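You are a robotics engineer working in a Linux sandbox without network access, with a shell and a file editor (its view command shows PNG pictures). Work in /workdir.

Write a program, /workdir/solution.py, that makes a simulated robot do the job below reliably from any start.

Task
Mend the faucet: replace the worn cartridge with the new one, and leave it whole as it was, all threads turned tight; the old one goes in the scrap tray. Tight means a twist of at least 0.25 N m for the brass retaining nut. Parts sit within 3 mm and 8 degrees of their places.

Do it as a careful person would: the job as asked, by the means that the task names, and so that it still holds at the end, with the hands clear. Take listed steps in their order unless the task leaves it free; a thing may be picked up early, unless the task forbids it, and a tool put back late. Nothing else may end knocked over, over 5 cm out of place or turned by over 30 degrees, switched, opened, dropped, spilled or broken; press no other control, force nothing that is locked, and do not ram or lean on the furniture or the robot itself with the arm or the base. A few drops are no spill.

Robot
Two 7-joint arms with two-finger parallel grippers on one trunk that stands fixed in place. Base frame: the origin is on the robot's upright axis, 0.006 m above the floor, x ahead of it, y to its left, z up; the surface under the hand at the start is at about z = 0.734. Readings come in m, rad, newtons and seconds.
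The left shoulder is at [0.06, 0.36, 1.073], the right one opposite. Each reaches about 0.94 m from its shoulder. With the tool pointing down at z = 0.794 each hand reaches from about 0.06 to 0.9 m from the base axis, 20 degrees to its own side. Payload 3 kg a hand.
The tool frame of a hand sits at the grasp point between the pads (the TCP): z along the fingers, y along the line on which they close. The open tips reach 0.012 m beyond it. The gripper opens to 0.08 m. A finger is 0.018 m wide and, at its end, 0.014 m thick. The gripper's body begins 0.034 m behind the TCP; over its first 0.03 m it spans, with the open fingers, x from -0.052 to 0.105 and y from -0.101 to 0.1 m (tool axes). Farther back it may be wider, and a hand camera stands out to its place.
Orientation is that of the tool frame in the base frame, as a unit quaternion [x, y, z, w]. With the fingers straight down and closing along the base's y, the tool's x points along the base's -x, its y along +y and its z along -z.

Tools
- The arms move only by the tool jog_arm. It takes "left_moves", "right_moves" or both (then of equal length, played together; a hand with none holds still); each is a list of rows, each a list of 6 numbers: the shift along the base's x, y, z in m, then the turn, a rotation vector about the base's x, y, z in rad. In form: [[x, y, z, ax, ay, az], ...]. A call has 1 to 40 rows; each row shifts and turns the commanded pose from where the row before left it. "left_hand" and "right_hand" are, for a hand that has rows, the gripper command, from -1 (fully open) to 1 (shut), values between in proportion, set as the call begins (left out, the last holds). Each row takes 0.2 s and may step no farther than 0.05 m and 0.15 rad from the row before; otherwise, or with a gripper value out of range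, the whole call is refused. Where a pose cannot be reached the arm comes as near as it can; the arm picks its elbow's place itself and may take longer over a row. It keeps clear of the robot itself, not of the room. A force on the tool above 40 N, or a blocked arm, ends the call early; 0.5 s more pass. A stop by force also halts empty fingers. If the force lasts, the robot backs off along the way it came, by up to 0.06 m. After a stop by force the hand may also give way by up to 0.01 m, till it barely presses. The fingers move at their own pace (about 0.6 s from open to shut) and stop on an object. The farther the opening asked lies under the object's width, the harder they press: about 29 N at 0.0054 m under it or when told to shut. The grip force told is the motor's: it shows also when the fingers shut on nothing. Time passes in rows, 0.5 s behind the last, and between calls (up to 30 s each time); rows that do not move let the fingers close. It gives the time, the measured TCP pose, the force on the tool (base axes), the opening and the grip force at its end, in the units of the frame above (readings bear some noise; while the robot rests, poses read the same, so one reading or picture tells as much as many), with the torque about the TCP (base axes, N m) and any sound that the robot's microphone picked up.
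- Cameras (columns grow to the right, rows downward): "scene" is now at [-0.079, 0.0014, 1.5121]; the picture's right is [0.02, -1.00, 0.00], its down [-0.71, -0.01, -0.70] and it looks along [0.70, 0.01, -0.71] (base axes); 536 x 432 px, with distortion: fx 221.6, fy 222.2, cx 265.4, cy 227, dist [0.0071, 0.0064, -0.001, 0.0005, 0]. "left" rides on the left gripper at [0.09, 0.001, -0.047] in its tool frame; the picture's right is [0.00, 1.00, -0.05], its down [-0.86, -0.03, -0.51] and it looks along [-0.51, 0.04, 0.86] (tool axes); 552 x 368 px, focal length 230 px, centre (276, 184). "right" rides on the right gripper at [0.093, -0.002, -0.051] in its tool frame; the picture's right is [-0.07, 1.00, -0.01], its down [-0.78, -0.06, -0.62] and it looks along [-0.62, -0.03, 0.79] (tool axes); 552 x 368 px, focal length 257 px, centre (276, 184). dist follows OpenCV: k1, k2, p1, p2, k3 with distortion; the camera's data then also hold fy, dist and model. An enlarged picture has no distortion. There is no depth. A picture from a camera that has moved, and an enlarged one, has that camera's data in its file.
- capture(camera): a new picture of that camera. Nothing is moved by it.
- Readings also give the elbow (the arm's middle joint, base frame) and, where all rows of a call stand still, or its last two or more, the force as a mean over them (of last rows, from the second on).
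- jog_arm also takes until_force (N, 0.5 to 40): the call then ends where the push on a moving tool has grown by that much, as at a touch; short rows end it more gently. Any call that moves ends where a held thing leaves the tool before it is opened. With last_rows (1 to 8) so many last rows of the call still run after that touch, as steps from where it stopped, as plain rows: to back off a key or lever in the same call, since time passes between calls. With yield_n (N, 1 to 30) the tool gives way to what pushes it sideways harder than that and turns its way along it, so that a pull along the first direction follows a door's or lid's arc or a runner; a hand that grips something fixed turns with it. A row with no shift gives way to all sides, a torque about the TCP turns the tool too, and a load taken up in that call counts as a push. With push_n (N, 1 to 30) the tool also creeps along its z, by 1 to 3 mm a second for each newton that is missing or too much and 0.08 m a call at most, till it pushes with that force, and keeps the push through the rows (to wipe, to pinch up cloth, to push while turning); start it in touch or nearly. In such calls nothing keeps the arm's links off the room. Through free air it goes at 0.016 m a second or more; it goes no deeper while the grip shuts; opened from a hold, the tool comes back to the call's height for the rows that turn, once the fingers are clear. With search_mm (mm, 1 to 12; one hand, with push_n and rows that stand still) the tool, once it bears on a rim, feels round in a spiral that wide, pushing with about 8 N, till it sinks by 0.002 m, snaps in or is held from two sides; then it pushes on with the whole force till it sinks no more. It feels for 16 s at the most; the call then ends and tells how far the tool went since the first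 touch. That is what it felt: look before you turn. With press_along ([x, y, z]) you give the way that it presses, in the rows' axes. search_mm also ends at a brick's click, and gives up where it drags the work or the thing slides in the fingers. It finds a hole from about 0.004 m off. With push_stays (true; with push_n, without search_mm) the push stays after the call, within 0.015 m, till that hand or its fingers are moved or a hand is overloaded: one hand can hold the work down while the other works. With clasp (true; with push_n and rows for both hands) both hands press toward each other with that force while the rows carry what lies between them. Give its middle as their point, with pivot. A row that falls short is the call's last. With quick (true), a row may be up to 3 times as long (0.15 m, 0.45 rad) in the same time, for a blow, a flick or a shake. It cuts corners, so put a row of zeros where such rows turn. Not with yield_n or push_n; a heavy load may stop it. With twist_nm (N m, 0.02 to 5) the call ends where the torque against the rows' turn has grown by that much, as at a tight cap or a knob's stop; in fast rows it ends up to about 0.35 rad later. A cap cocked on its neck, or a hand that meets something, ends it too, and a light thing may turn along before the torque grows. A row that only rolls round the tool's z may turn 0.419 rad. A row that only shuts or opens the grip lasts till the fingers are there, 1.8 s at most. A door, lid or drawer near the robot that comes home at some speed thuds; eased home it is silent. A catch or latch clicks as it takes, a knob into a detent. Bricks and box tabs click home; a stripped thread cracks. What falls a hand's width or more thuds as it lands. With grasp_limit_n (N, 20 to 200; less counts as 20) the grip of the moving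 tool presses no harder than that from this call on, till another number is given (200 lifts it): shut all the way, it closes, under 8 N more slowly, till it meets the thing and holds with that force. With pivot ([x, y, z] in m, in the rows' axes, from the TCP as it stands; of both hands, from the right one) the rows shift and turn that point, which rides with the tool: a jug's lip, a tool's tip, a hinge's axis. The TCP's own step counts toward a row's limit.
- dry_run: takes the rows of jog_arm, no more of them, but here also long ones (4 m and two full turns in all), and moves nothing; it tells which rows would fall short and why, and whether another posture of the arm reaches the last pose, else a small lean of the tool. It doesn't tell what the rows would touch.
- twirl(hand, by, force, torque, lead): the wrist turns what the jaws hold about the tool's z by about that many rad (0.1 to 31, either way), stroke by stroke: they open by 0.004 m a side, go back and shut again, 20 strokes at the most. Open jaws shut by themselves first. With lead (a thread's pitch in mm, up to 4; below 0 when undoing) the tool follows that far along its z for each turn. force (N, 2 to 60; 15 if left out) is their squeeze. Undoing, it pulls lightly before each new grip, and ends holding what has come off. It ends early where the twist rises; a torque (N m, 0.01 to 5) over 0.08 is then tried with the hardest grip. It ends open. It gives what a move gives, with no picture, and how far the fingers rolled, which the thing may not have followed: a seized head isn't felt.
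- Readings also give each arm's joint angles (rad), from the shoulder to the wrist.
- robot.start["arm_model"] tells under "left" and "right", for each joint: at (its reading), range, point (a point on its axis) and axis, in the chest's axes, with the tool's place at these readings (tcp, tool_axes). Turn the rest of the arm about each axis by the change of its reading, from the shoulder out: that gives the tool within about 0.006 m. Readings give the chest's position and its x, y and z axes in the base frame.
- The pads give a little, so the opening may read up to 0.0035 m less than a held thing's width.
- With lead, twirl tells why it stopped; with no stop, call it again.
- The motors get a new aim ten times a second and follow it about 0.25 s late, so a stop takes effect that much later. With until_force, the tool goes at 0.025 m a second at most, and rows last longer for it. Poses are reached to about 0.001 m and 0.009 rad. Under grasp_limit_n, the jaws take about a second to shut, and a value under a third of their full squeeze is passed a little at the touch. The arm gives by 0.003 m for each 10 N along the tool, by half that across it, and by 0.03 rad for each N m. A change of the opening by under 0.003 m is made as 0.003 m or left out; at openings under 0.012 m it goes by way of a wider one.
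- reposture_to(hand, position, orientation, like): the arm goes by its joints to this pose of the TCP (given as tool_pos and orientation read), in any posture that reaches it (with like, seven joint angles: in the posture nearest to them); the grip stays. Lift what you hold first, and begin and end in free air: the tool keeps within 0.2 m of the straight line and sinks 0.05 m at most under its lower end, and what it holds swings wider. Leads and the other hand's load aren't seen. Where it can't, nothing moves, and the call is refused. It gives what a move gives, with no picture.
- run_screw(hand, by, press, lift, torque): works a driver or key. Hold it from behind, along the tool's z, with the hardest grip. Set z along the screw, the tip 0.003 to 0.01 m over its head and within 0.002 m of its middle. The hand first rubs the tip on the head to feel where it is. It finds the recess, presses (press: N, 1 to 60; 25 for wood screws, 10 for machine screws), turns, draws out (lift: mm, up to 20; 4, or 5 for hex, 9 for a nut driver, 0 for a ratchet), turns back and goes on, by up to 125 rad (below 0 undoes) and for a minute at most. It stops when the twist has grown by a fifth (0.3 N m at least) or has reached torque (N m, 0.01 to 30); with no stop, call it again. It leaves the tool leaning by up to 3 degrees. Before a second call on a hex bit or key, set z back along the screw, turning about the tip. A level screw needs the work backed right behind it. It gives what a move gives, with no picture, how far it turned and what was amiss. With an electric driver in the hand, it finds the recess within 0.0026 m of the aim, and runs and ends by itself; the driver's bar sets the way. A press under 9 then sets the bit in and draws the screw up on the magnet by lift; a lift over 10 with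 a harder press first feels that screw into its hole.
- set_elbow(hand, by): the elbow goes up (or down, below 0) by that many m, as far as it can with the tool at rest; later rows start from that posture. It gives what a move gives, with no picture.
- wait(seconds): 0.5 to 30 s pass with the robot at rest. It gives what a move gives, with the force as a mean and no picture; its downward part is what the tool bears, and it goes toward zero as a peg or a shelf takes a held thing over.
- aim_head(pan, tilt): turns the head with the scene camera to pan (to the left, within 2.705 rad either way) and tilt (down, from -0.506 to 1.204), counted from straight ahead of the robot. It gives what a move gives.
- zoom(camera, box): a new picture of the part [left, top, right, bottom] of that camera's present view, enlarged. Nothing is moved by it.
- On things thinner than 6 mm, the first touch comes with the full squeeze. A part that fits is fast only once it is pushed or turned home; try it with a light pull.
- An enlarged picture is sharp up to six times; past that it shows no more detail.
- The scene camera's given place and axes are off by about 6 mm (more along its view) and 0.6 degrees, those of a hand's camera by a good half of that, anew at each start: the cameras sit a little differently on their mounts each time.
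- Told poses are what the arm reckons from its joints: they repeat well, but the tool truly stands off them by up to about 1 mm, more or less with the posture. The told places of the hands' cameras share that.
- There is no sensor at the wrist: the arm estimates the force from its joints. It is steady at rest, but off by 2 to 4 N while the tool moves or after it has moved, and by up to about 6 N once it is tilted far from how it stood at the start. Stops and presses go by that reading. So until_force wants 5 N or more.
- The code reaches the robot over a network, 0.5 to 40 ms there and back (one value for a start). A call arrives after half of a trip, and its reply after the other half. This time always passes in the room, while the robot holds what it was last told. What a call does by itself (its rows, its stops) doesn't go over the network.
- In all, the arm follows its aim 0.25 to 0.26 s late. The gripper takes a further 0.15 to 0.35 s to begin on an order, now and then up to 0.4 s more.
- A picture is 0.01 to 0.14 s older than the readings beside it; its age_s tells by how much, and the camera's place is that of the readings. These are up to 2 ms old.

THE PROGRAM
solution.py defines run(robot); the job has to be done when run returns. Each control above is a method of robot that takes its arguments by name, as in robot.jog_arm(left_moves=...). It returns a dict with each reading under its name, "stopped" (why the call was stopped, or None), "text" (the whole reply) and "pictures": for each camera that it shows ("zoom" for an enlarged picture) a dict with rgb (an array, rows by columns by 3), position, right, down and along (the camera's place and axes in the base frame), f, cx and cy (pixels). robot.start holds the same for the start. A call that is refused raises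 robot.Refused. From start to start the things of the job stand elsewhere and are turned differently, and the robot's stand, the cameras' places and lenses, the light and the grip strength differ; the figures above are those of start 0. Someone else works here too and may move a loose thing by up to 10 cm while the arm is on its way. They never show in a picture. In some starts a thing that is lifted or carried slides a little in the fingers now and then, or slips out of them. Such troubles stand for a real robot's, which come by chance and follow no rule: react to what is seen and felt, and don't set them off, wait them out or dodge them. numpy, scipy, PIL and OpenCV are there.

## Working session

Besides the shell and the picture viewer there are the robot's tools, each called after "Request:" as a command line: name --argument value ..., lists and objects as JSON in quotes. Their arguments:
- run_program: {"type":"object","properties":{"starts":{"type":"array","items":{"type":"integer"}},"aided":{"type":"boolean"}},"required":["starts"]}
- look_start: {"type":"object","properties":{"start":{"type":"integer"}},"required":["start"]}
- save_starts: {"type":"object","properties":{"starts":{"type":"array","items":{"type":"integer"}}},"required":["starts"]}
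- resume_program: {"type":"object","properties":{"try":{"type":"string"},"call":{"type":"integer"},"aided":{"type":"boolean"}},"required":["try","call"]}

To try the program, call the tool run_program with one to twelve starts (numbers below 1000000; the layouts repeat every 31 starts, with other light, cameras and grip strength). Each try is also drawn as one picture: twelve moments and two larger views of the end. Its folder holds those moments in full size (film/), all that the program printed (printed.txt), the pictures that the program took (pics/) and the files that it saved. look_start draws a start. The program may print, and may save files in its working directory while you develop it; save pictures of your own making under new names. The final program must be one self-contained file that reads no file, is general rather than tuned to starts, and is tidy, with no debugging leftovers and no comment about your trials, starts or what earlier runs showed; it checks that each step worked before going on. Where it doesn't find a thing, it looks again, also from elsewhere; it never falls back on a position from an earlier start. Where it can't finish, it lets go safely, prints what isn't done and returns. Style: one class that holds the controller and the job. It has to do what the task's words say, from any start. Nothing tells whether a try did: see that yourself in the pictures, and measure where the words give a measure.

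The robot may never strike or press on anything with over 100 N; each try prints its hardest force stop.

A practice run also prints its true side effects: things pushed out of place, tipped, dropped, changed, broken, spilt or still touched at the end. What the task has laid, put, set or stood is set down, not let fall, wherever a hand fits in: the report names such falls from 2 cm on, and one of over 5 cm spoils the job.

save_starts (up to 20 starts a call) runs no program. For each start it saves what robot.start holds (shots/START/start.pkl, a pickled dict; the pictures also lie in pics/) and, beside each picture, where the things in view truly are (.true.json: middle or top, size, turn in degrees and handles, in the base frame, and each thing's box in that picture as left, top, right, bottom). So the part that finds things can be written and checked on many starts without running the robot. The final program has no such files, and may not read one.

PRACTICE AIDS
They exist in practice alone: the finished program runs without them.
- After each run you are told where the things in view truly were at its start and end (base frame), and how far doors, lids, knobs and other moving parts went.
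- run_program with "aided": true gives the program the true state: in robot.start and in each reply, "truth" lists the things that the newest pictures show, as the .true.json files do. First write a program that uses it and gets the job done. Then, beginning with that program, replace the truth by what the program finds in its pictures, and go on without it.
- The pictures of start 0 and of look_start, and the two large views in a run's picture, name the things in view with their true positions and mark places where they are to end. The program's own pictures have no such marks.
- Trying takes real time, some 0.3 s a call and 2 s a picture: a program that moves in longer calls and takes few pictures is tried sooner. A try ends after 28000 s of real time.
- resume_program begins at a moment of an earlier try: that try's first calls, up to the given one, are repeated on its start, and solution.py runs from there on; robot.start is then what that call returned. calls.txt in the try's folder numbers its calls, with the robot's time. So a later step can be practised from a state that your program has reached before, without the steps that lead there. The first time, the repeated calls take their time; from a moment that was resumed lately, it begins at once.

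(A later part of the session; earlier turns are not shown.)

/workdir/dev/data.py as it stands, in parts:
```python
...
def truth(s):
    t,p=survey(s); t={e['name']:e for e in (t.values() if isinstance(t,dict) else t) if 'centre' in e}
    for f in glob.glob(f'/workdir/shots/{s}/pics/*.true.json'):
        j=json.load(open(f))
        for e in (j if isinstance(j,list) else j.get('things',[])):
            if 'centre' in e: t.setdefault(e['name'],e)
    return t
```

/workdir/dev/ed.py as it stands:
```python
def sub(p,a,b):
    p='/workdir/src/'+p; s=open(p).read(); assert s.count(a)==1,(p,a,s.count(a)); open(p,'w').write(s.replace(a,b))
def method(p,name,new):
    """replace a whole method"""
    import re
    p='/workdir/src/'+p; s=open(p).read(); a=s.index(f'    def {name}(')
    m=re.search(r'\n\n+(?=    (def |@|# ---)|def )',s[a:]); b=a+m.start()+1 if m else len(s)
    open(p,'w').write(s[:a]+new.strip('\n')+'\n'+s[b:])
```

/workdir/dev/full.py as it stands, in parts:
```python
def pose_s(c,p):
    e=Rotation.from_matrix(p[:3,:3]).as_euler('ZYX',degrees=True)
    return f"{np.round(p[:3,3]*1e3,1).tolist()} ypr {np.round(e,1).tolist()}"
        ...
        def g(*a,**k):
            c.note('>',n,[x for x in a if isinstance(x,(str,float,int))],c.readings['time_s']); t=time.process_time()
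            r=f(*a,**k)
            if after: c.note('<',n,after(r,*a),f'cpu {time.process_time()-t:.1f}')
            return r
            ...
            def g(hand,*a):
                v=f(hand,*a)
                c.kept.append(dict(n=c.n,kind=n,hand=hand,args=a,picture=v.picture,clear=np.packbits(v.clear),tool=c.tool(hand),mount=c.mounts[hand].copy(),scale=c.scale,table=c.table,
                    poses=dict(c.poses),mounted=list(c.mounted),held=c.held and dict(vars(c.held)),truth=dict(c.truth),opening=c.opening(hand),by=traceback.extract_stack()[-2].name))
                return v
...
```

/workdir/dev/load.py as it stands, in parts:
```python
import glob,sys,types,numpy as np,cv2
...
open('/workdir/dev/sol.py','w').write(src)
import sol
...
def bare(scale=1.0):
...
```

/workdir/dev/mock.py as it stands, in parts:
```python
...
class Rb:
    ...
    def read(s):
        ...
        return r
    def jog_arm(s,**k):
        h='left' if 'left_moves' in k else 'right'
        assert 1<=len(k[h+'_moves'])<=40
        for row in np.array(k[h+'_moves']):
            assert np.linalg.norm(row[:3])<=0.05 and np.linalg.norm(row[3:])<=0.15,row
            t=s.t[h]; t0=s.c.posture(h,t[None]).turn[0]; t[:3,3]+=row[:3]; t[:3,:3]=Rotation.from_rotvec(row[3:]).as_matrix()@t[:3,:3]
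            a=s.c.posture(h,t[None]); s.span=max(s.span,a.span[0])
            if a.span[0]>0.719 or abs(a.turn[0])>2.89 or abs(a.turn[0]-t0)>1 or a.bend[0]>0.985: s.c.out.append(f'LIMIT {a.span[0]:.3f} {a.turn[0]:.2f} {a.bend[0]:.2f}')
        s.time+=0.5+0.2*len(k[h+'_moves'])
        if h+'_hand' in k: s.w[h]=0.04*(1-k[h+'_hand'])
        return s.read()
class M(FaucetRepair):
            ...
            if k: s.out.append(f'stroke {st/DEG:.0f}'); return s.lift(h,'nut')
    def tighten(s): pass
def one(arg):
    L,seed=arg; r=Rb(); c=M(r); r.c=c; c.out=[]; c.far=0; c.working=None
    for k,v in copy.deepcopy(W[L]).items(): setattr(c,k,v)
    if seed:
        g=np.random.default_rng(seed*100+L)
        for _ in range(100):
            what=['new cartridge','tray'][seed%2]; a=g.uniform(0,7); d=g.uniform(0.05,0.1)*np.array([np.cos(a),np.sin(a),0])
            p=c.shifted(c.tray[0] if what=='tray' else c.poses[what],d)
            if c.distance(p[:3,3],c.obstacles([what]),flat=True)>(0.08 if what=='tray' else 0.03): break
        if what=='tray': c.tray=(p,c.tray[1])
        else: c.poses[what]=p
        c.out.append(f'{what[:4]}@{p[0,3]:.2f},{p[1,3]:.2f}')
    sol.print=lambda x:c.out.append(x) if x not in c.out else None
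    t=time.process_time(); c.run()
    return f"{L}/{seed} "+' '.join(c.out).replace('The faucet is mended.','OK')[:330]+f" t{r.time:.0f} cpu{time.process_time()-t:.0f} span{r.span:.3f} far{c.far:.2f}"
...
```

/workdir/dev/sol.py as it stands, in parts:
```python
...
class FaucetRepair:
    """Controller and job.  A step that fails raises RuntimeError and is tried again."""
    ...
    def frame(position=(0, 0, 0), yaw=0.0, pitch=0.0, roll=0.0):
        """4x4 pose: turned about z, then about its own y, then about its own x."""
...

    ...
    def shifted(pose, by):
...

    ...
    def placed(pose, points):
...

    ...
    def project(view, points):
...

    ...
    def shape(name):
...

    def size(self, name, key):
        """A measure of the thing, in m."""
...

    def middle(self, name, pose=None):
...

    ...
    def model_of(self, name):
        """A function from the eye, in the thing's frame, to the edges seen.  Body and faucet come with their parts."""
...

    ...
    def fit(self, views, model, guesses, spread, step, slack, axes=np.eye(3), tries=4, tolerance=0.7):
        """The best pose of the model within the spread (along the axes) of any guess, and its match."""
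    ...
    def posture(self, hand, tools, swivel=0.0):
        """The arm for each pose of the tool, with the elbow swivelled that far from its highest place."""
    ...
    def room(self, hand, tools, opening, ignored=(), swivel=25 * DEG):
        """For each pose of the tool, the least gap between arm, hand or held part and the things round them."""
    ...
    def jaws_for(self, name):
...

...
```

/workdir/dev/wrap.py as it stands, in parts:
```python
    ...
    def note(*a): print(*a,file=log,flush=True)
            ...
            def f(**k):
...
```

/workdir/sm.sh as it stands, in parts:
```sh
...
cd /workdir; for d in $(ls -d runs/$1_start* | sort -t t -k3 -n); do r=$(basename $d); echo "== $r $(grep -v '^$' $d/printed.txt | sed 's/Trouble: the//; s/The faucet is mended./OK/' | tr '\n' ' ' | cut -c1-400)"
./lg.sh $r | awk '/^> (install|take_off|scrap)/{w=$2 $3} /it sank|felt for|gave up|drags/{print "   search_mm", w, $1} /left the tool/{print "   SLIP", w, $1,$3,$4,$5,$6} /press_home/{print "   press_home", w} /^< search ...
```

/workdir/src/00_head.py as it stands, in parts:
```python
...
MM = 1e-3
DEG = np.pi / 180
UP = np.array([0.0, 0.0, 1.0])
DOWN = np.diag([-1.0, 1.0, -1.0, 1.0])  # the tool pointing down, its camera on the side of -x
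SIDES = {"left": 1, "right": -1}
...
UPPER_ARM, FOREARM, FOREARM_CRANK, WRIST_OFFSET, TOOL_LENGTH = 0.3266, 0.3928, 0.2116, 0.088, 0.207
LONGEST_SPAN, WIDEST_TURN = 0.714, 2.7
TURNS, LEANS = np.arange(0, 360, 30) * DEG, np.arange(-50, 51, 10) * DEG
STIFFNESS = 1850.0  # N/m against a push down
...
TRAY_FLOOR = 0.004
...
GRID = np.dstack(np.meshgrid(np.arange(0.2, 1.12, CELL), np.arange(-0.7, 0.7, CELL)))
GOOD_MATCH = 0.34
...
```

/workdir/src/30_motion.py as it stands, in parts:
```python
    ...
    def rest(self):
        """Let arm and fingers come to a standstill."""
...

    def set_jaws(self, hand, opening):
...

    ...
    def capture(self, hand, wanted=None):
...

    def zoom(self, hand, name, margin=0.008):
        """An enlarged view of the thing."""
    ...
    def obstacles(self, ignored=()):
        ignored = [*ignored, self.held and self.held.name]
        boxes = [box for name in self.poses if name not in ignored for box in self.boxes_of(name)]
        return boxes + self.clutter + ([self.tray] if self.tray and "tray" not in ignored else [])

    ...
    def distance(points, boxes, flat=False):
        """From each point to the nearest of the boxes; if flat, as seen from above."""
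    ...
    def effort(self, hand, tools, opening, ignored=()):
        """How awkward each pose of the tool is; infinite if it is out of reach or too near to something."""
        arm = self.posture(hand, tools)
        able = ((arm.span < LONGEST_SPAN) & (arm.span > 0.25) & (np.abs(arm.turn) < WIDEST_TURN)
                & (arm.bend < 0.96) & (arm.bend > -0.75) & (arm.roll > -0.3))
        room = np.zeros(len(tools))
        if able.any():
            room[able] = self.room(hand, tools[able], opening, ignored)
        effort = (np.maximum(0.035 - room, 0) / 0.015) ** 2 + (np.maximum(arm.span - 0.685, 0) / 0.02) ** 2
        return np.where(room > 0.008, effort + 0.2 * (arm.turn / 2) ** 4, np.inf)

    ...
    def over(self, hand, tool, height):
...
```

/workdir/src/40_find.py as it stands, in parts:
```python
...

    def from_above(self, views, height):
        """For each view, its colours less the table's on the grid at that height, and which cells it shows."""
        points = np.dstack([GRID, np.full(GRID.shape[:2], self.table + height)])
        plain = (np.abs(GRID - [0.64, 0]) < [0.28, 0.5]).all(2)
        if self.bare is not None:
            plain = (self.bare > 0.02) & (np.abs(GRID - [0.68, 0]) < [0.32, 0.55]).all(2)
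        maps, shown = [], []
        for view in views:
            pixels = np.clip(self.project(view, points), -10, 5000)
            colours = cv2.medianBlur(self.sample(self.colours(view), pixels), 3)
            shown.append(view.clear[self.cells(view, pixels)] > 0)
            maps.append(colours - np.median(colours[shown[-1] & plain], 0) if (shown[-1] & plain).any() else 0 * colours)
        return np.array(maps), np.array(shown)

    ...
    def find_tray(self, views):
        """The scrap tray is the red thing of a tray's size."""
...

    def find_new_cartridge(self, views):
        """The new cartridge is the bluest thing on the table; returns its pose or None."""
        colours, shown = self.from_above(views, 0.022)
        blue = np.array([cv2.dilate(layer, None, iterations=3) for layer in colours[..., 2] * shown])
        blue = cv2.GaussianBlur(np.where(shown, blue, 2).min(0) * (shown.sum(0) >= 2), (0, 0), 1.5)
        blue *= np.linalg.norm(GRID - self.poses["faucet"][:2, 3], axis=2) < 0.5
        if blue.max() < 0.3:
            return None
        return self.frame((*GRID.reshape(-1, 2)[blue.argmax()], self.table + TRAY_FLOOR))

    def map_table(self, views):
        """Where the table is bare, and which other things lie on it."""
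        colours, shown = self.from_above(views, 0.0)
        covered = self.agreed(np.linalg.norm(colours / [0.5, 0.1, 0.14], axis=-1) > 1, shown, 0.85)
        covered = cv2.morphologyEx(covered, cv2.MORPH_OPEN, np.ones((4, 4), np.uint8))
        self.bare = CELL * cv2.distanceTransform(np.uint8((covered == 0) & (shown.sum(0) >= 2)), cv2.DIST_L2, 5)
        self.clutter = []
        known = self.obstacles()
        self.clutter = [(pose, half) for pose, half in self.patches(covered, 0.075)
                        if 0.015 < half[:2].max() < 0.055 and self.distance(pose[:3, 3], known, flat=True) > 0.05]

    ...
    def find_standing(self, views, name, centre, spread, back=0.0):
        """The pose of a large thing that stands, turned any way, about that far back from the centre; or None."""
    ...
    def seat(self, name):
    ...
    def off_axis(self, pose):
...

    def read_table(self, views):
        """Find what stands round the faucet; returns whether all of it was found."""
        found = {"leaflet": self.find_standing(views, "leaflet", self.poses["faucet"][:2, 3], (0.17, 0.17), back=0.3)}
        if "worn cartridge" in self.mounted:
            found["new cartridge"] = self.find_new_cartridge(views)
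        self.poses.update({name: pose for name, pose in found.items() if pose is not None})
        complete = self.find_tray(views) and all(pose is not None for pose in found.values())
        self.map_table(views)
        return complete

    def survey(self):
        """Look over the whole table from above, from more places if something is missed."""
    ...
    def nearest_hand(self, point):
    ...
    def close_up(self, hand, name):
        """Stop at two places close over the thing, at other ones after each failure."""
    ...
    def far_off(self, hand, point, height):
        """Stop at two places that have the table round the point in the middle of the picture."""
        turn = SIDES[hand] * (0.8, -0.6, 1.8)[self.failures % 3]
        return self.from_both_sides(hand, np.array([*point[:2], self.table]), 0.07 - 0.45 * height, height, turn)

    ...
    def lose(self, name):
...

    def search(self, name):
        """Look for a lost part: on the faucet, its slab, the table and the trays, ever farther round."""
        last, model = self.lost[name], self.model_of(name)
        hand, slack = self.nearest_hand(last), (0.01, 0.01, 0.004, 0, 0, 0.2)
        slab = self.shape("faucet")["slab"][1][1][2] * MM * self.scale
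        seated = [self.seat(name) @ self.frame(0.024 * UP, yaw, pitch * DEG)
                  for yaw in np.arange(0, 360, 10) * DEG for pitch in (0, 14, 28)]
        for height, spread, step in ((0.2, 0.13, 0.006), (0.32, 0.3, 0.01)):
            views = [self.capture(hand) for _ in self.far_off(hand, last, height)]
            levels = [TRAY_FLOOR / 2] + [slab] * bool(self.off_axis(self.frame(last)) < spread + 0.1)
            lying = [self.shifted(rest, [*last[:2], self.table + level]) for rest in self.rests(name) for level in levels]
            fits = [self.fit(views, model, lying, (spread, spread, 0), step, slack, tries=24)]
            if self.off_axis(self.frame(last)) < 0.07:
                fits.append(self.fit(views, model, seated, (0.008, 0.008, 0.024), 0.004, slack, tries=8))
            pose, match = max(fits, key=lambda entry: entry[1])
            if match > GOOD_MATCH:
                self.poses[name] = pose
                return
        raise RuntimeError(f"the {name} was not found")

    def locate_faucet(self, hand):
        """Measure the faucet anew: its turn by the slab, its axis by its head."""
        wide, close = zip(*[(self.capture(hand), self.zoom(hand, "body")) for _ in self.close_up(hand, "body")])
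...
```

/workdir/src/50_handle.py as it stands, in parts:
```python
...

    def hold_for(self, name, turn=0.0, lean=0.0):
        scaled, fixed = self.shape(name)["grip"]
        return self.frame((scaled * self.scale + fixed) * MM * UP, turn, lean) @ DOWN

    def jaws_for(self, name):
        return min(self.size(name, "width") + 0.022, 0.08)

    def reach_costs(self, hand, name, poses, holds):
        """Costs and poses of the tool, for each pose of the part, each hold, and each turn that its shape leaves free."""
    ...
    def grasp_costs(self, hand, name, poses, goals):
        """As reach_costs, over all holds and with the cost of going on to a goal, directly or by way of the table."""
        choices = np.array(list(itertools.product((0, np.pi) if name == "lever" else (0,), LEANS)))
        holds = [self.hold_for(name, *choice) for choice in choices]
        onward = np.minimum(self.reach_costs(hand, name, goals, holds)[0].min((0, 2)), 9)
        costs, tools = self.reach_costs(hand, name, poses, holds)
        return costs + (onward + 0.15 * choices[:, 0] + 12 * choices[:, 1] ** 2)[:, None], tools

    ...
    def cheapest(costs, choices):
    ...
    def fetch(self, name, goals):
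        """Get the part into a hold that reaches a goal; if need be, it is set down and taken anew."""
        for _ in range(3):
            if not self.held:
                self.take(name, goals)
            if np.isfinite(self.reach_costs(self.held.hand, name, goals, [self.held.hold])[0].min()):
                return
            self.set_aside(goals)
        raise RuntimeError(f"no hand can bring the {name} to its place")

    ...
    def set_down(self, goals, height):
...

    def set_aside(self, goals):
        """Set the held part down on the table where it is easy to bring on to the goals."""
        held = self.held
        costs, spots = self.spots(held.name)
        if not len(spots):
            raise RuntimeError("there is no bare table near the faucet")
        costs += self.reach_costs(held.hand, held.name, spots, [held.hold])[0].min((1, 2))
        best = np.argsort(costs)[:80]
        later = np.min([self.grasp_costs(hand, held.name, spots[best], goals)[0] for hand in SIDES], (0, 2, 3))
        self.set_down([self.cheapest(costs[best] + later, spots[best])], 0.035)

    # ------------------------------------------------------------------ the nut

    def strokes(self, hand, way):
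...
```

```bash
cd /workdir/dev && python - <<'E'
from ed import *
method('40_find.py','find_new_cartridge','''
    def find_new_cartridge(self, views):
        """The new cartridge is the thing beside the faucet that most views show bluest; returns whether there is one."""
        colours, shown = self.from_above(views, 0.022)
        ranked = np.sort([cv2.dilate(layer, None, iterations=3) for layer in colours[..., 2] * shown] * shown, 0)[::-1]
        blue = cv2.GaussianBlur(np.take_along_axis(ranked, np.maximum(shown.sum(0) // 2, 1)[None], 0)[0], (0, 0), 1.5)
        points = self.grid_at(TRAY_FLOOR)
        blue *= np.linalg.norm(points - self.poses["faucet"][:3, 3], axis=2) < 0.45
        blue *= self.distance(points, self.obstacles(["new cartridge", "clutter"]), flat=True) > 0
        if blue.max() > 0.4:
            self.poses["new cartridge"] = self.frame(points.reshape(-1, 3)[blue.argmax()])
        return blue.max() > 0.4
''')
sub('40_find.py','''    def from_above(self, views, height):''','''    def grid_at(self, height):
        return np.dstack([GRID, np.full(GRID.shape[:2], self.table + height)])

    def from_above(self, views, height):''')
sub('40_find.py','''        points = np.dstack([GRID, np.full(GRID.shape[:2], self.table + height)])
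        plain''','''        plain''')
sub('40_find.py','np.clip(self.project(view, points), -10, 5000)','np.clip(self.project(view, self.grid_at(height)), -10, 5000)')
sub('40_find.py','''        self.clutter = []
        known = self.obstacles()
''','''        known = self.obstacles(["clutter"])
''')
sub('30_motion.py','''        return boxes + self.clutter + ([self.tray] if self.tray and "tray" not in ignored else [])''',
'''        boxes += [] if "clutter" in ignored else self.clutter
        return boxes + ([self.tray] if self.tray and "tray" not in ignored else [])''')
method('40_find.py','read_table','''
    def read_table(self, views):
        """Find what stands round the faucet; returns whether all of it was found.  The leaflet faces the faucet."""
        leaflet = self.find_standing(views, "leaflet", self.poses["faucet"][:2, 3], (0.18, 0.18), back=0.3)
        if leaflet is not None:
            self.poses["leaflet"] = leaflet
        found = [leaflet is not None, self.find_tray(views),
                 "worn cartridge" not in self.mounted or self.find_new_cartridge(views)]
        self.map_table(views)
        return all(found)
''')
method('40_find.py','rests','''
    def rests(self, name, pitches=None):
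        """The ways in which the part can lie on a level surface, with its middle over the origin."""
        corners = [corner for box in self.size(name, "boxes") for corner in itertools.product(*box.T)]
        poses = []
        for pitch in pitches or self.shape(name)["pitches"]:
            period = 360 if name == "lever" or pitch % 180 else 360 / self.shape(name).get("corners", 360)
            for yaw in np.arange(0, period, 7.5):
                pose = self.frame(yaw=yaw * DEG, pitch=pitch * DEG)
                foot = [*self.middle(name, pose)[:2], self.placed(pose, corners)[:, 2].min()]
                poses.append(self.shifted(pose, -np.array(foot)))
        return poses
''')
method('40_find.py','locate','''
    def measure(self, hand, name):
        """Measure a part where it should be: at rest on something level or, if that fits much better, askew.

        Returns whether it is there.
        """
        views = [self.zoom(hand, name, 0.012) for _ in self.close_up(hand, name)]
        model, expected = self.model_of(name), self.poses[name]
        guesses = [self.shifted(rest, self.middle(name) - self.middle(name, rest)) for rest in self.rests(name)
                   if rest[:3, 2] @ expected[:3, 2] > 0.9 and (name != "lever" or rest[:3, 0] @ expected[:3, 0] > 0.9)]
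        pose, match = self.fit(views, model, guesses or [expected], (0.021, 0.021, 0.009), 0.003,
                               (0.01, 0.01, 0.01, 0, 0, 0.2), tries=6)
        guesses = [pose] + [pose @ self.frame(yaw=turn, pitch=pitch * DEG) @ self.frame(yaw=-turn)
                            for turn in TURNS[::2] for pitch in (10, 22)]
        askew, better = self.fit(views, model, guesses, [0.009] * 3, 0.003, (0.01, 0.01, 0.01, 0.2, 0.2, 0.2))
        if max(match, better - 0.07) < GOOD_MATCH:
            return False
        self.poses[name] = askew if better - 0.07 > match else pose
        self.lost.pop(name, None)
        return True

    def locate(self, hand, name):
        if not self.measure(hand, name):
            if name in self.mounted:
                self.locate_faucet(hand)
            else:
                self.lose(name)
            raise RuntimeError(f"the {name} is not where it should be")
''')
method('40_find.py','search','''
    def search(self, name):
        """Look for a lost part on faucet, slab, table and trays: round where it was last, then all over."""
        last, model, slack = self.lost[name], self.model_of(name), (0.01, 0.01, 0.004, 0, 0, 0.2)
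        slab = self.shape("faucet")["slab"][1][1][2] * MM * self.scale
        seated = [self.seat(name) @ self.frame(0.024 * UP, yaw, pitch * DEG)
                  for yaw in np.arange(0, 360, 10) * DEG for pitch in (0, 14, 28)]
        for centre, spread in ((last[:2], 0.13), (last[:2], 0.3), ((0.66, 0.3), 0.33), ((0.66, -0.3), 0.33)):
            point = np.array([*centre, self.table])
            hand, away = self.nearest_hand(point), self.off_axis(self.frame(point))
            views = [self.capture(hand, name) for _ in self.far_off(hand, point, 0.11 + 0.7 * spread)]
            levels = [TRAY_FLOOR / 2, slab] if away < spread + 0.1 else [TRAY_FLOOR / 2]
            lying = [self.shifted(rest, point + level * UP) for rest in self.rests(name) for level in levels]
            fits = [self.fit(views, model, lying, (spread, spread, 0), 0.003 + spread / 43, slack, tries=24)]
            if away < spread:
                fits.append(self.fit(views, model, seated, (0.008, 0.008, 0.024), 0.004, slack, tries=8))
            for self.poses[name], match in sorted(fits, key=lambda entry: -entry[1]):
                if match > 0.6 * GOOD_MATCH and self.measure(self.nearest_hand(self.middle(name)), name):
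                    return
            self.lose(name)
        raise RuntimeError(f"the {name} was not found")
''')
sub('40_find.py','np.array([*point[:2], self.table]), 0.07 - 0.45 * height','point, 0.07 - 0.45 * height')
sub('40_find.py','have the table round the point in the middle','have the point in the middle')
sub('00_head.py','np.arange(-50, 51, 10) * DEG','np.arange(-180, 180, 10) * DEG')
sub('00_head.py','LONGEST_SPAN, WIDEST_TURN = 0.714, 2.7','LONGEST_SPAN, WIDEST_TURN, WIDEST_TILT = 0.714, 2.7, 62 * DEG')
sub('30_motion.py','''& (arm.roll > -0.3))''','''& (arm.roll > -0.3) & (-tools[:, 2, 2] > np.cos(WIDEST_TILT)))''')
method('50_handle.py','hold_for','''
    def hold_for(self, name, turn=0.0, lean=0.0):
        """The tool's pose in the part's frame.  A part that is upside down is taken by its foot."""
        scaled, fixed = self.shape(name)["grip"] if abs(lean) < 95 * DEG else (2, 0)
        return self.frame((scaled * self.scale + fixed) * MM * UP, turn, lean) @ DOWN
''')
sub('50_handle.py','''        choices = np.array(list(itertools.product((0, np.pi) if name == "lever" else (0,), LEANS)))''',
'''        leans = LEANS[np.abs(LEANS) < (max(self.shape(name)["pitches"]) + 1) * DEG]
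        choices = np.array(list(itertools.product((0, np.pi) if name == "lever" else (0,), leans)))''')
method('50_handle.py','spots','''
    def spots(self, name, pitch):
        """Poses in which the part would rest on bare table, with costs for being cramped, far off or near the edge."""
        points = self.grid_at(0.0)[::7, ::7]
        gap = np.minimum(self.bare[::7, ::7], self.distance(points, self.obstacles(), flat=True))
        gap -= self.size(name, "sight")[2]
        away = np.linalg.norm(points - self.poses["faucet"][:3, 3], axis=2)
        costs = 5 * away + (np.maximum(0.045 - gap, 0) / 0.02) ** 2 + 30 * np.maximum(0.49 - points[..., 0], 0)
        free = (gap > 0.012) & (away < 0.52)
        if not free.any():
            raise RuntimeError("there is no bare table near the faucet")
        rests = self.rests(name, [pitch])[::8]
        poses = [self.shifted(rest, point) for point in points[free] for rest in rests]
        return np.repeat(costs[free], len(rests)), np.array(poses)
''')
method('50_handle.py','set_aside','''
    def set_aside(self, goals):
        """Set the held part down, as upright as the hold allows, where it is easy to bring on to the goals."""
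        held = self.held
        for pitch in self.shape(held.name)["pitches"]:
            costs, spots = self.spots(held.name, pitch)
            costs += self.reach_costs(held.hand, held.name, spots, [held.hold])[0].min((1, 2))
            if np.isfinite(costs.min()):
                break
        best = np.argsort(costs)[:80]
        later = np.min([self.grasp_costs(hand, held.name, spots[best], goals)[0] for hand in SIDES], (0, 2, 3))
        self.set_down([self.cheapest(costs[best] + np.minimum(later, 99), spots[best])], 0.035)
''')
E
cat > drop.py <<'E'


def tweak(c):
    """dev: opens the jaws at a random row of some carries, as a stand-in for a slip"""
    import random
    rnd=random.Random(); og=c.jog; st=dict(todo=None,count={})
    ol=c.lift
    def lift(h,n):
        st['todo']=None; r=ol(h,n)
        if st['count'].get(n,0)<DROPS.get(n,0): st['todo']=rnd.uniform(0.03,0.25)
        return r
    c.lift=lift
    def jog(h,rows,**o):
        rows=np.asarray(rows,float)
        if c.held and st['todo'] is not None and not o:
            d=np.cumsum(np.linalg.norm(rows[:,:2],axis=1))
            if d[-1]>st['todo']:
                k=int(np.searchsorted(d,st['todo']))+1; st['todo']=None; n=c.held.name; st['count'][n]=st['count'].get(n,0)+1
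                og(h,rows[:k]); c.note('!! DROP',n,pose_s(c,c.poses[n]),'height',round(c.poses[n][2,3]-c.table,3),'off',round(float(c.off_axis(c.poses[n])),3))
                w=c.held.width; c.lose(n); og(h,[rows[k-1]*[1,1,0,0,0,0]*0.6]*3,**{h+'_hand':float(1-(w+0.012)/0.04)}); c.set_jaws(h,0)
                raise RuntimeError(f'the {n} DROP')
            st['todo']-=d[-1]
        return og(h,rows,**o)
    c.jog=jog
    osr=c.search
    def search(n):
        try: return osr(n)
        except RuntimeError: c.note('!! TRUTH',n,[(v['centre'],v['yaw'],v['tilt'],v['foot_top_z']) for k,v in c.truth.items() if n in k]); raise
    c.search=search
DROPS={'lever':0,'dome':1,'nut':1,'worn cartridge':1,'new cartridge':1}
E
cd .. && time OMP_NUM_THREADS=1 python dev/mock.py 0 0 5 10 11 12 15 && sed -i 's|/press_home/{print "   press_home", w}|/press_home/{print "   press_home", w} /^!! (DROP\|TRUTH)/{print "  ", substr($0,1,130)}|' sm.sh && ./mk.sh dev dev/drop.py
```

```text
multiprocessing.pool.RemoteTraceback: 
"""
Traceback (most recent call last):
  File "/workdir/dev/mock.py", line 65, in one
    t=time.process_time(); c.run()
                           ~~~~~^^
  File "/workdir/dev/sol.py", line 1343, in run
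    while steps and self.attempt(steps[0][1]):
                    ~~~~~~~~~~~~^^^^^^^^^^^^^
  File "/workdir/dev/sol.py", line 1332, in attempt
    step()
    ~~~~^^
  File "/workdir/dev/sol.py", line 1282, in take_off
    self.take(name, [self.seat(name)])
    ~~~~~~~~~^^^^^^^^^^^^^^^^^^^^^^^^^
  File "/workdir/dev/sol.py", line 1095, in take
    self.locate(hand, name)
    ~~~~~~~~~~~^^^^^^^^^^^^
  File "/workdir/dev/mock.py", line 29, in locate
    for _ in s.close_up(h,n): s.far=max(s.far,np.linalg.norm(s.tool(h)[:3,3]-s.middle(n)))
             ~~~~~~~~~~^^^^^
  File "/workdir/dev/sol.py", line 714, in from_both_sides
    self.travel(hand, self.viewpoint(hand, point, (x, y, z), turn))
    ~~~~~~~~~~~^^^^^^^^^^^^^^^^^^^^^^^^^^^^^^^^^^^^^^^^^^^^^^^^^^^^
  File "/workdir/dev/sol.py", line 686, in travel
    self.rest()
    ~~~~~~~~~^^
  File "/workdir/dev/sol.py", line 451, in rest
    self.call("wait", seconds=0.5)
    ~~~~~~~~~^^^^^^^^^^^^^^^^^^^^^
  File "/workdir/dev/sol.py", line 412, in call
    reply = getattr(self.robot, control)(**arguments)
            ~~~~~~~^^^^^^^^^^^^^^^^^^^^^
AttributeError: 'Rb' object has no attribute 'wait'
"""

The above exception was the direct cause of the following exception:

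Traceback (most recent call last):
  File "/workdir/dev/mock.py", line 69, in <module>
    for o in Pool(2).imap(one,[(L,s) for s in seeds for L in Ls]): print(o)
             ~~~~~~~~~~~~^^^^^^^^^^^^^^^^^^^^^^^^^^^^^^^^^^^^^^^^
AttributeError: 'Rb' object has no attribute 'wait'

real	0m0.710s
user	0m0.502s
sys	0m0.117s
```

```bash
cd /workdir && python - <<'E'
s=open('dev/mock.py').read()
s=s.replace("    def jog_arm(s,**k):","    def wait(s,**k): return s.read()\n    def jog_arm(s,**k):")
s=s.replace("    def tighten(s): pass","""    def tighten(s): pass
    def install(s,n):
        if s.flip and n not in s.flipped and n in FLIP:
            s.flipped.add(n); g=s.flip; p=g.choice(FLIP[n]); r=s.rests(n,[p]); r=r[g.integers(len(r))]
            s.poses[n]=s.shifted(r,[*s.middle(n)[:2],s.table]); s.out.append(f'[{p}]')
        super().install(n)
    def scrap(s,n):
        super().scrap(n)
        if s.flip: s.out=[]
FLIP={'new cartridge':[90],'nut':[90,180],'dome':[90,180]}""")
s=s.replace("    if seed:\n","    c.flip=seed>=10 and np.random.default_rng(seed*100+L); c.flipped=set()\n    if 0<seed<10:\n")
open('dev/mock.py','w').write(s)
E
time OMP_NUM_THREADS=1 python dev/mock.py 10
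```

```text
0/10 [90] new:r30 [180] nut:l60 ->0.72,0.46 LIMIT 0.401 -0.33 0.99 LIMIT 0.402 -0.55 1.00 LIMIT 0.403 -0.30 1.00 LIMIT 0.407 -0.19 0.99 LIMIT 0.411 -0.54 0.99 nut:l50 [180] dome:l60 ->0.50,-0.17 dome:l60 lever:r0 OK t327 cpu3 span0.702 far0.17
1/10 [90] Trouble: the hand has no room or no reach there. Not done: fit the new cartridge, fit the nut, fit the dome, fit the lever. t191 cpu2 span0.698 far0.11
2/10 [90] LIMIT 0.376 -1.35 0.99 LIMIT 0.373 -1.46 0.99 LIMIT 0.370 -1.59 0.99 LIMIT 0.367 -1.71 0.99 LIMIT 0.365 -1.82 0.99 LIMIT 0.363 -1.90 0.99 LIMIT 0.362 -1.97 0.99 LIMIT 0.361 -2.03 0.99 new:r30 LIMIT 0.404 -2.19 0.99 LIMIT 0.412 -2.12 0.99 LIMIT 0.421 -2.01 0.99 [90] nut:r60 [90] dome:r0 ->0.56,0.11 dome:r60 lever:r0 OK t299 cpu2 span0.692 far0.17
3/10 [90] new:r50 [90] nut:l60 [90] dome:r10 ->0.71,-0.35 dome:r60 lever:r0 OK t277 cpu2 span0.699 far0.16
4/10 [90] new:r50 [90] nut:r10 ->0.63,-0.38 nut:r60 [90] dome:r20 ->0.63,-0.41 dome:r60 lever:r0 OK t317 cpu3 span0.710 far0.17
5/10 [90] new:l0 ->0.69,0.56 new:l50 [90] nut:l30 [180] dome:l60 ->0.69,0.58 dome:l60 lever:l0 OK t314 cpu2 span0.710 far0.16
6/10 [90] new:l20 ->0.49,0.39 new:l50 [90] Trouble: the hand has no room or no reach there. Not done: fit the nut, fit the dome, fit the lever. t255 cpu2 span0.704 far0.17
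7/10 [90] Trouble: the hand has no room or no reach there. Not done: fit the new cartridge, fit the nut, fit the dome, fit the lever. t194 cpu2 span0.699 far0.11
8/10 [90] new:r40 [90] nut:r60 [180] dome:r60 ->0.71,-0.41 dome:r60 lever:r0 OK t286 cpu2 span0.700 far0.17
9/10 [90] new:r50 [90] nut:r10 ->0.74,-0.29 nut:r60 [90] dome:r30 lever:r0 OK t289 cpu2 span0.687 far0.17
10/10 [90] new:l10 ->0.61,0.36 new:l50 [90] nut:l0 ->0.56,0.43 nut:l60 [180] dome:l60 ->0.72,0.55 dome:l60 lever:l0 OK t353 cpu3 span0.713 far0.26
11/10 [90] new:l10 ->0.57,-0.28 new:l50 [90] nut:l30 [180] dome:l60 ->0.69,0.66 dome:l60 lever:l0 OK t344 cpu3 span0.709 far0.17
12/10 [90] Trouble: the hand has no room or no reach there. Not done: fit the new cartridge, fit the nut, fit the dome, fit the lever. t189 cpu2 span0.700 far0.11
13/10 [90] new:l30 [180] nut:l60 ->0.67,0.52 nut:l60 [90] dome:l30 lever:l0 OK t289 cpu2 span0.709 far0.17
14/10 [90] new:r10 ->0.66,-0.28 new:r50 LIMIT 0.434 -0.52 0.99 LIMIT 0.442 -1.20 1.00 LIMIT 0.420 -0.67 0.99 LIMIT 0.429 -0.70 1.00 LIMIT 0.451 -0.95 1.00 LIMIT 0.461 -0.42 0.99 [90] nut:r60 [180] dome:l60 ->0.52,0.44 dome:l50 lever:l0 OK t345 cpu3 span0.694 far0.17
15/10 [90] new:l10 ->0.49,0.56 new:l50 [90] nut:l60 [180] dome:l60 ->0.67,0.63 dome:l60 lever:l0 OK t328 cpu3 span0.709 far0.17
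real	0m20.237s
user	0m37.943s
sys	0m0.902s
```

```bash
cd /workdir/dev && cat > t9.py <<'E'
from mock import *
import traceback
def take(s,name,goals):
    try: return FaucetRepair.take(s,name,goals)
    except RuntimeError:
        if s.failures==0:
            print([f.name for f in traceback.extract_tb(sys.exc_info()[2])],name,s.poses[name][:3,3],s.poses[name][:3,2],s.poses['faucet'][:3,3])
            for h in SIDES:
                costs,tools=s.grasp_costs(h,name,[s.poses[name]],goals); t=tools.reshape(-1,4,4); t=t[(np.abs(t[:,2,1])<0.1)&(t[:,2,2]<-0.45)]
                a=s.posture(h,t)
                if a.span.min()<0.72: print(h,'span',np.round(a.span*1e3).astype(int),'\n turn',np.round(a.turn,1),'\n room',np.round(1e3*s.room(h,t,s.jaws_for(name),[name])).astype(int))
        raise
M.take=take
for L in map(int,sys.argv[2:]): one((L,int(sys.argv[1])))
E
OMP_NUM_THREADS=1 python t9.py 10 1 6 7 12
```

```text
['take', 'take', 'cheapest'] new cartridge [0.7689 0.1175 0.7588] [ 0.7934 -0.6088  0.    ] [ 0.673 -0.112  0.742]
['take', 'take', 'cheapest'] nut [0.6975 0.1244 0.7669] [0.3827 0.9239 0.    ] [0.569 0.043 0.743]
left span [647 635 624 614 607 601 602 607 616 627 640 654 668 668 654 640 627 616 607 602 601 607 614 624 635 647] 
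 turn [-3.1  3.1  3.   2.9  2.8  2.6  2.3  2.   1.9  1.7  1.6  1.6  1.6 -1.6 -1.6 -1.5 -1.4 -1.3 -1.1 -0.9 -0.6 -0.4 -0.2 -0.1 -0.   0. ] 
 room [-229 -145  -56  -39  -29  -11    6    2   -3  -10  -17  -23  -26 -229 -145  -56  -10   -3    2    6  -11  -29  -39  -34  -37  -35]
right span [652 649 651 659 673 694 748 780 813 848 882 916 948 948 916 882 848 813 780 748 694 673 659 651 649 652] 
 turn [ 1.4  0.9  0.5  0.3  0.  -0.2 -0.3 -0.3 -0.3 -0.4 -0.4 -0.3 -0.3  2.8  2.8  2.8  2.8  2.8  2.8  2.9  3.  -3.1 -2.9 -2.6 -2.2 -1.8] 
 room [-229 -145  -56  -36  -21    1    6    2   -3  -10  -17  -23  -26 -229 -145  -56  -10   -3    2    6    1  -21  -36  -45  -45  -35]
['take', 'take', 'cheapest'] new cartridge [0.8048 0.2278 0.7648] [0.9659 0.2588 0.    ] [0.757 0.04  0.748]
['take', 'take', 'cheapest'] new cartridge [0.7858 0.1122 0.7633] [-0.1305 -0.9914  0.    ] [ 0.734 -0.153  0.746]
left span [702 713 725 740 756 774 791 791 774 756 740 725 713 702] 
 turn [-0.5 -0.4 -0.3 -0.3 -0.2 -0.2 -0.2  3.   3.   2.9  2.9  2.8  2.7  2.6] 
 room [  -2  -19  -46  -47  -39  -48  -62 -262 -178  -89  -47  -46  -19   -2]
right span [744 725 710 700 695 692 692 692 692 695 700 710 725 744] 
 turn [-3.  -2.9 -2.7 -2.5 -2.3 -2.1 -1.9  1.2  1.1  0.8  0.6  0.4  0.2  0.1] 
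 room [ -68  -72  -27   -8   -2  -19  -50 -262 -178  -89  -22  -27  -72  -68]
```

```bash
cd /workdir && wc -l src/*.py && ls dev && cat mk.sh sm.sh lg.sh cl.sh
```

```text
  108 src/00_head.py
   24 src/10_class.py
  273 src/20_vision.py
  310 src/30_motion.py
  293 src/40_find.py
  261 src/50_handle.py
   83 src/60_job.py
 1352 total
arm.py
base.py
data.py
drop.py
e1.py
e10.py
e2.py
e3.py
e4.py
e5.py
e6.py
e7.py
e8.py
e9.py
ed.py
full.py
load.py
mock.py
prep.py
replay.py
s1.py
side.py
sol.py
src_025
t1.py
t2.py
t3.py
t4.py
t5.py
t6.py
t7.py
t8.py
t9.py
truths.pkl
tw.py
v0.py
worlds.pkl
wrap.py
#!/bin/sh
cd /workdir
if [ "$1" = dev ]; then shift; cat src/[0-9]*.py dev/wrap.py dev/full.py "$@" > solution.py; else cat src/[0-9]*.py > solution.py; fi
python -c "import ast;ast.parse(open('solution.py').read())"; python -m pyflakes solution.py 2>/dev/null; wc -l solution.py
#!/bin/sh
# one-glance summary of all starts of a run
cd /workdir; for d in $(ls -d runs/$1_start* | sort -t t -k3 -n); do r=$(basename $d); echo "== $r $(grep -v '^$' $d/printed.txt | sed 's/Trouble: the//; s/The faucet is mended./OK/' | tr '\n' ' ' | cut -c1-400)"
./lg.sh $r | awk '/^> (install|take_off|scrap)/{w=$2 $3} /it sank|felt for|gave up|drags/{print "   search_mm", w, $1} /left the tool/{print "   SLIP", w, $1,$3,$4,$5,$6} /press_home/{print "   press_home", w} /^< search/{print "  ", substr($0,1,170)} /above 40|blocked|force on the tool|crack|thud/{print "  ", w, substr($0,1,120)}'; done
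#!/bin/sh
# summary of a run's log: fits are folded into the result lines
python - "$@" <<'PY'
import sys,re
fits=[]
for l in open(f'/workdir/runs/{sys.argv[1]}/log.txt'):
    l=l.rstrip()
    if l.startswith('  #'):
        if 'stopped' in l or 'heard' in l or 'reach' in l: print('   ',l.split()[0],l.split()[1],re.findall(r"(stopped[^;']*|heard[^']*|[^']*reach[^']*)",l))
        continue
    if l.startswith('    fit'): fits.append(l.split()[1]); continue
    if l.startswith('>') and l.split()[1] in ('locate','locate_faucet','check_hold','lift','push','adjust','read_table','locate_tray','take','set_down','put_on'): continue
    l=re.sub(r'np.float64\(([^)]*)\)',r'\1',l).replace('array','').replace("'",'').replace(', ',',')
    print(re.sub(' +',' ',l)[:330 if 'adjust' in l or 'read_t' in l else 190],' '.join(fits)); fits=[]
PY
#!/bin/sh
# calls a..b of a run
python - "$@" <<'PY'
import sys,re
for l in open(f'/workdir/runs/{sys.argv[1]}/log.txt'):
    if l.startswith('  #') and int(sys.argv[2])<=int(l.split()[0][1:])<=int(sys.argv[3]):
        l=re.sub(r'"(left|right) joints allow[^"]*"','',l.strip()).replace(', ',',').replace('jog_arm ','').replace('[]','').replace('0.0,0.0,0.0]','0]')
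        print(re.sub(' +',' ',l)[:230])
PY
```

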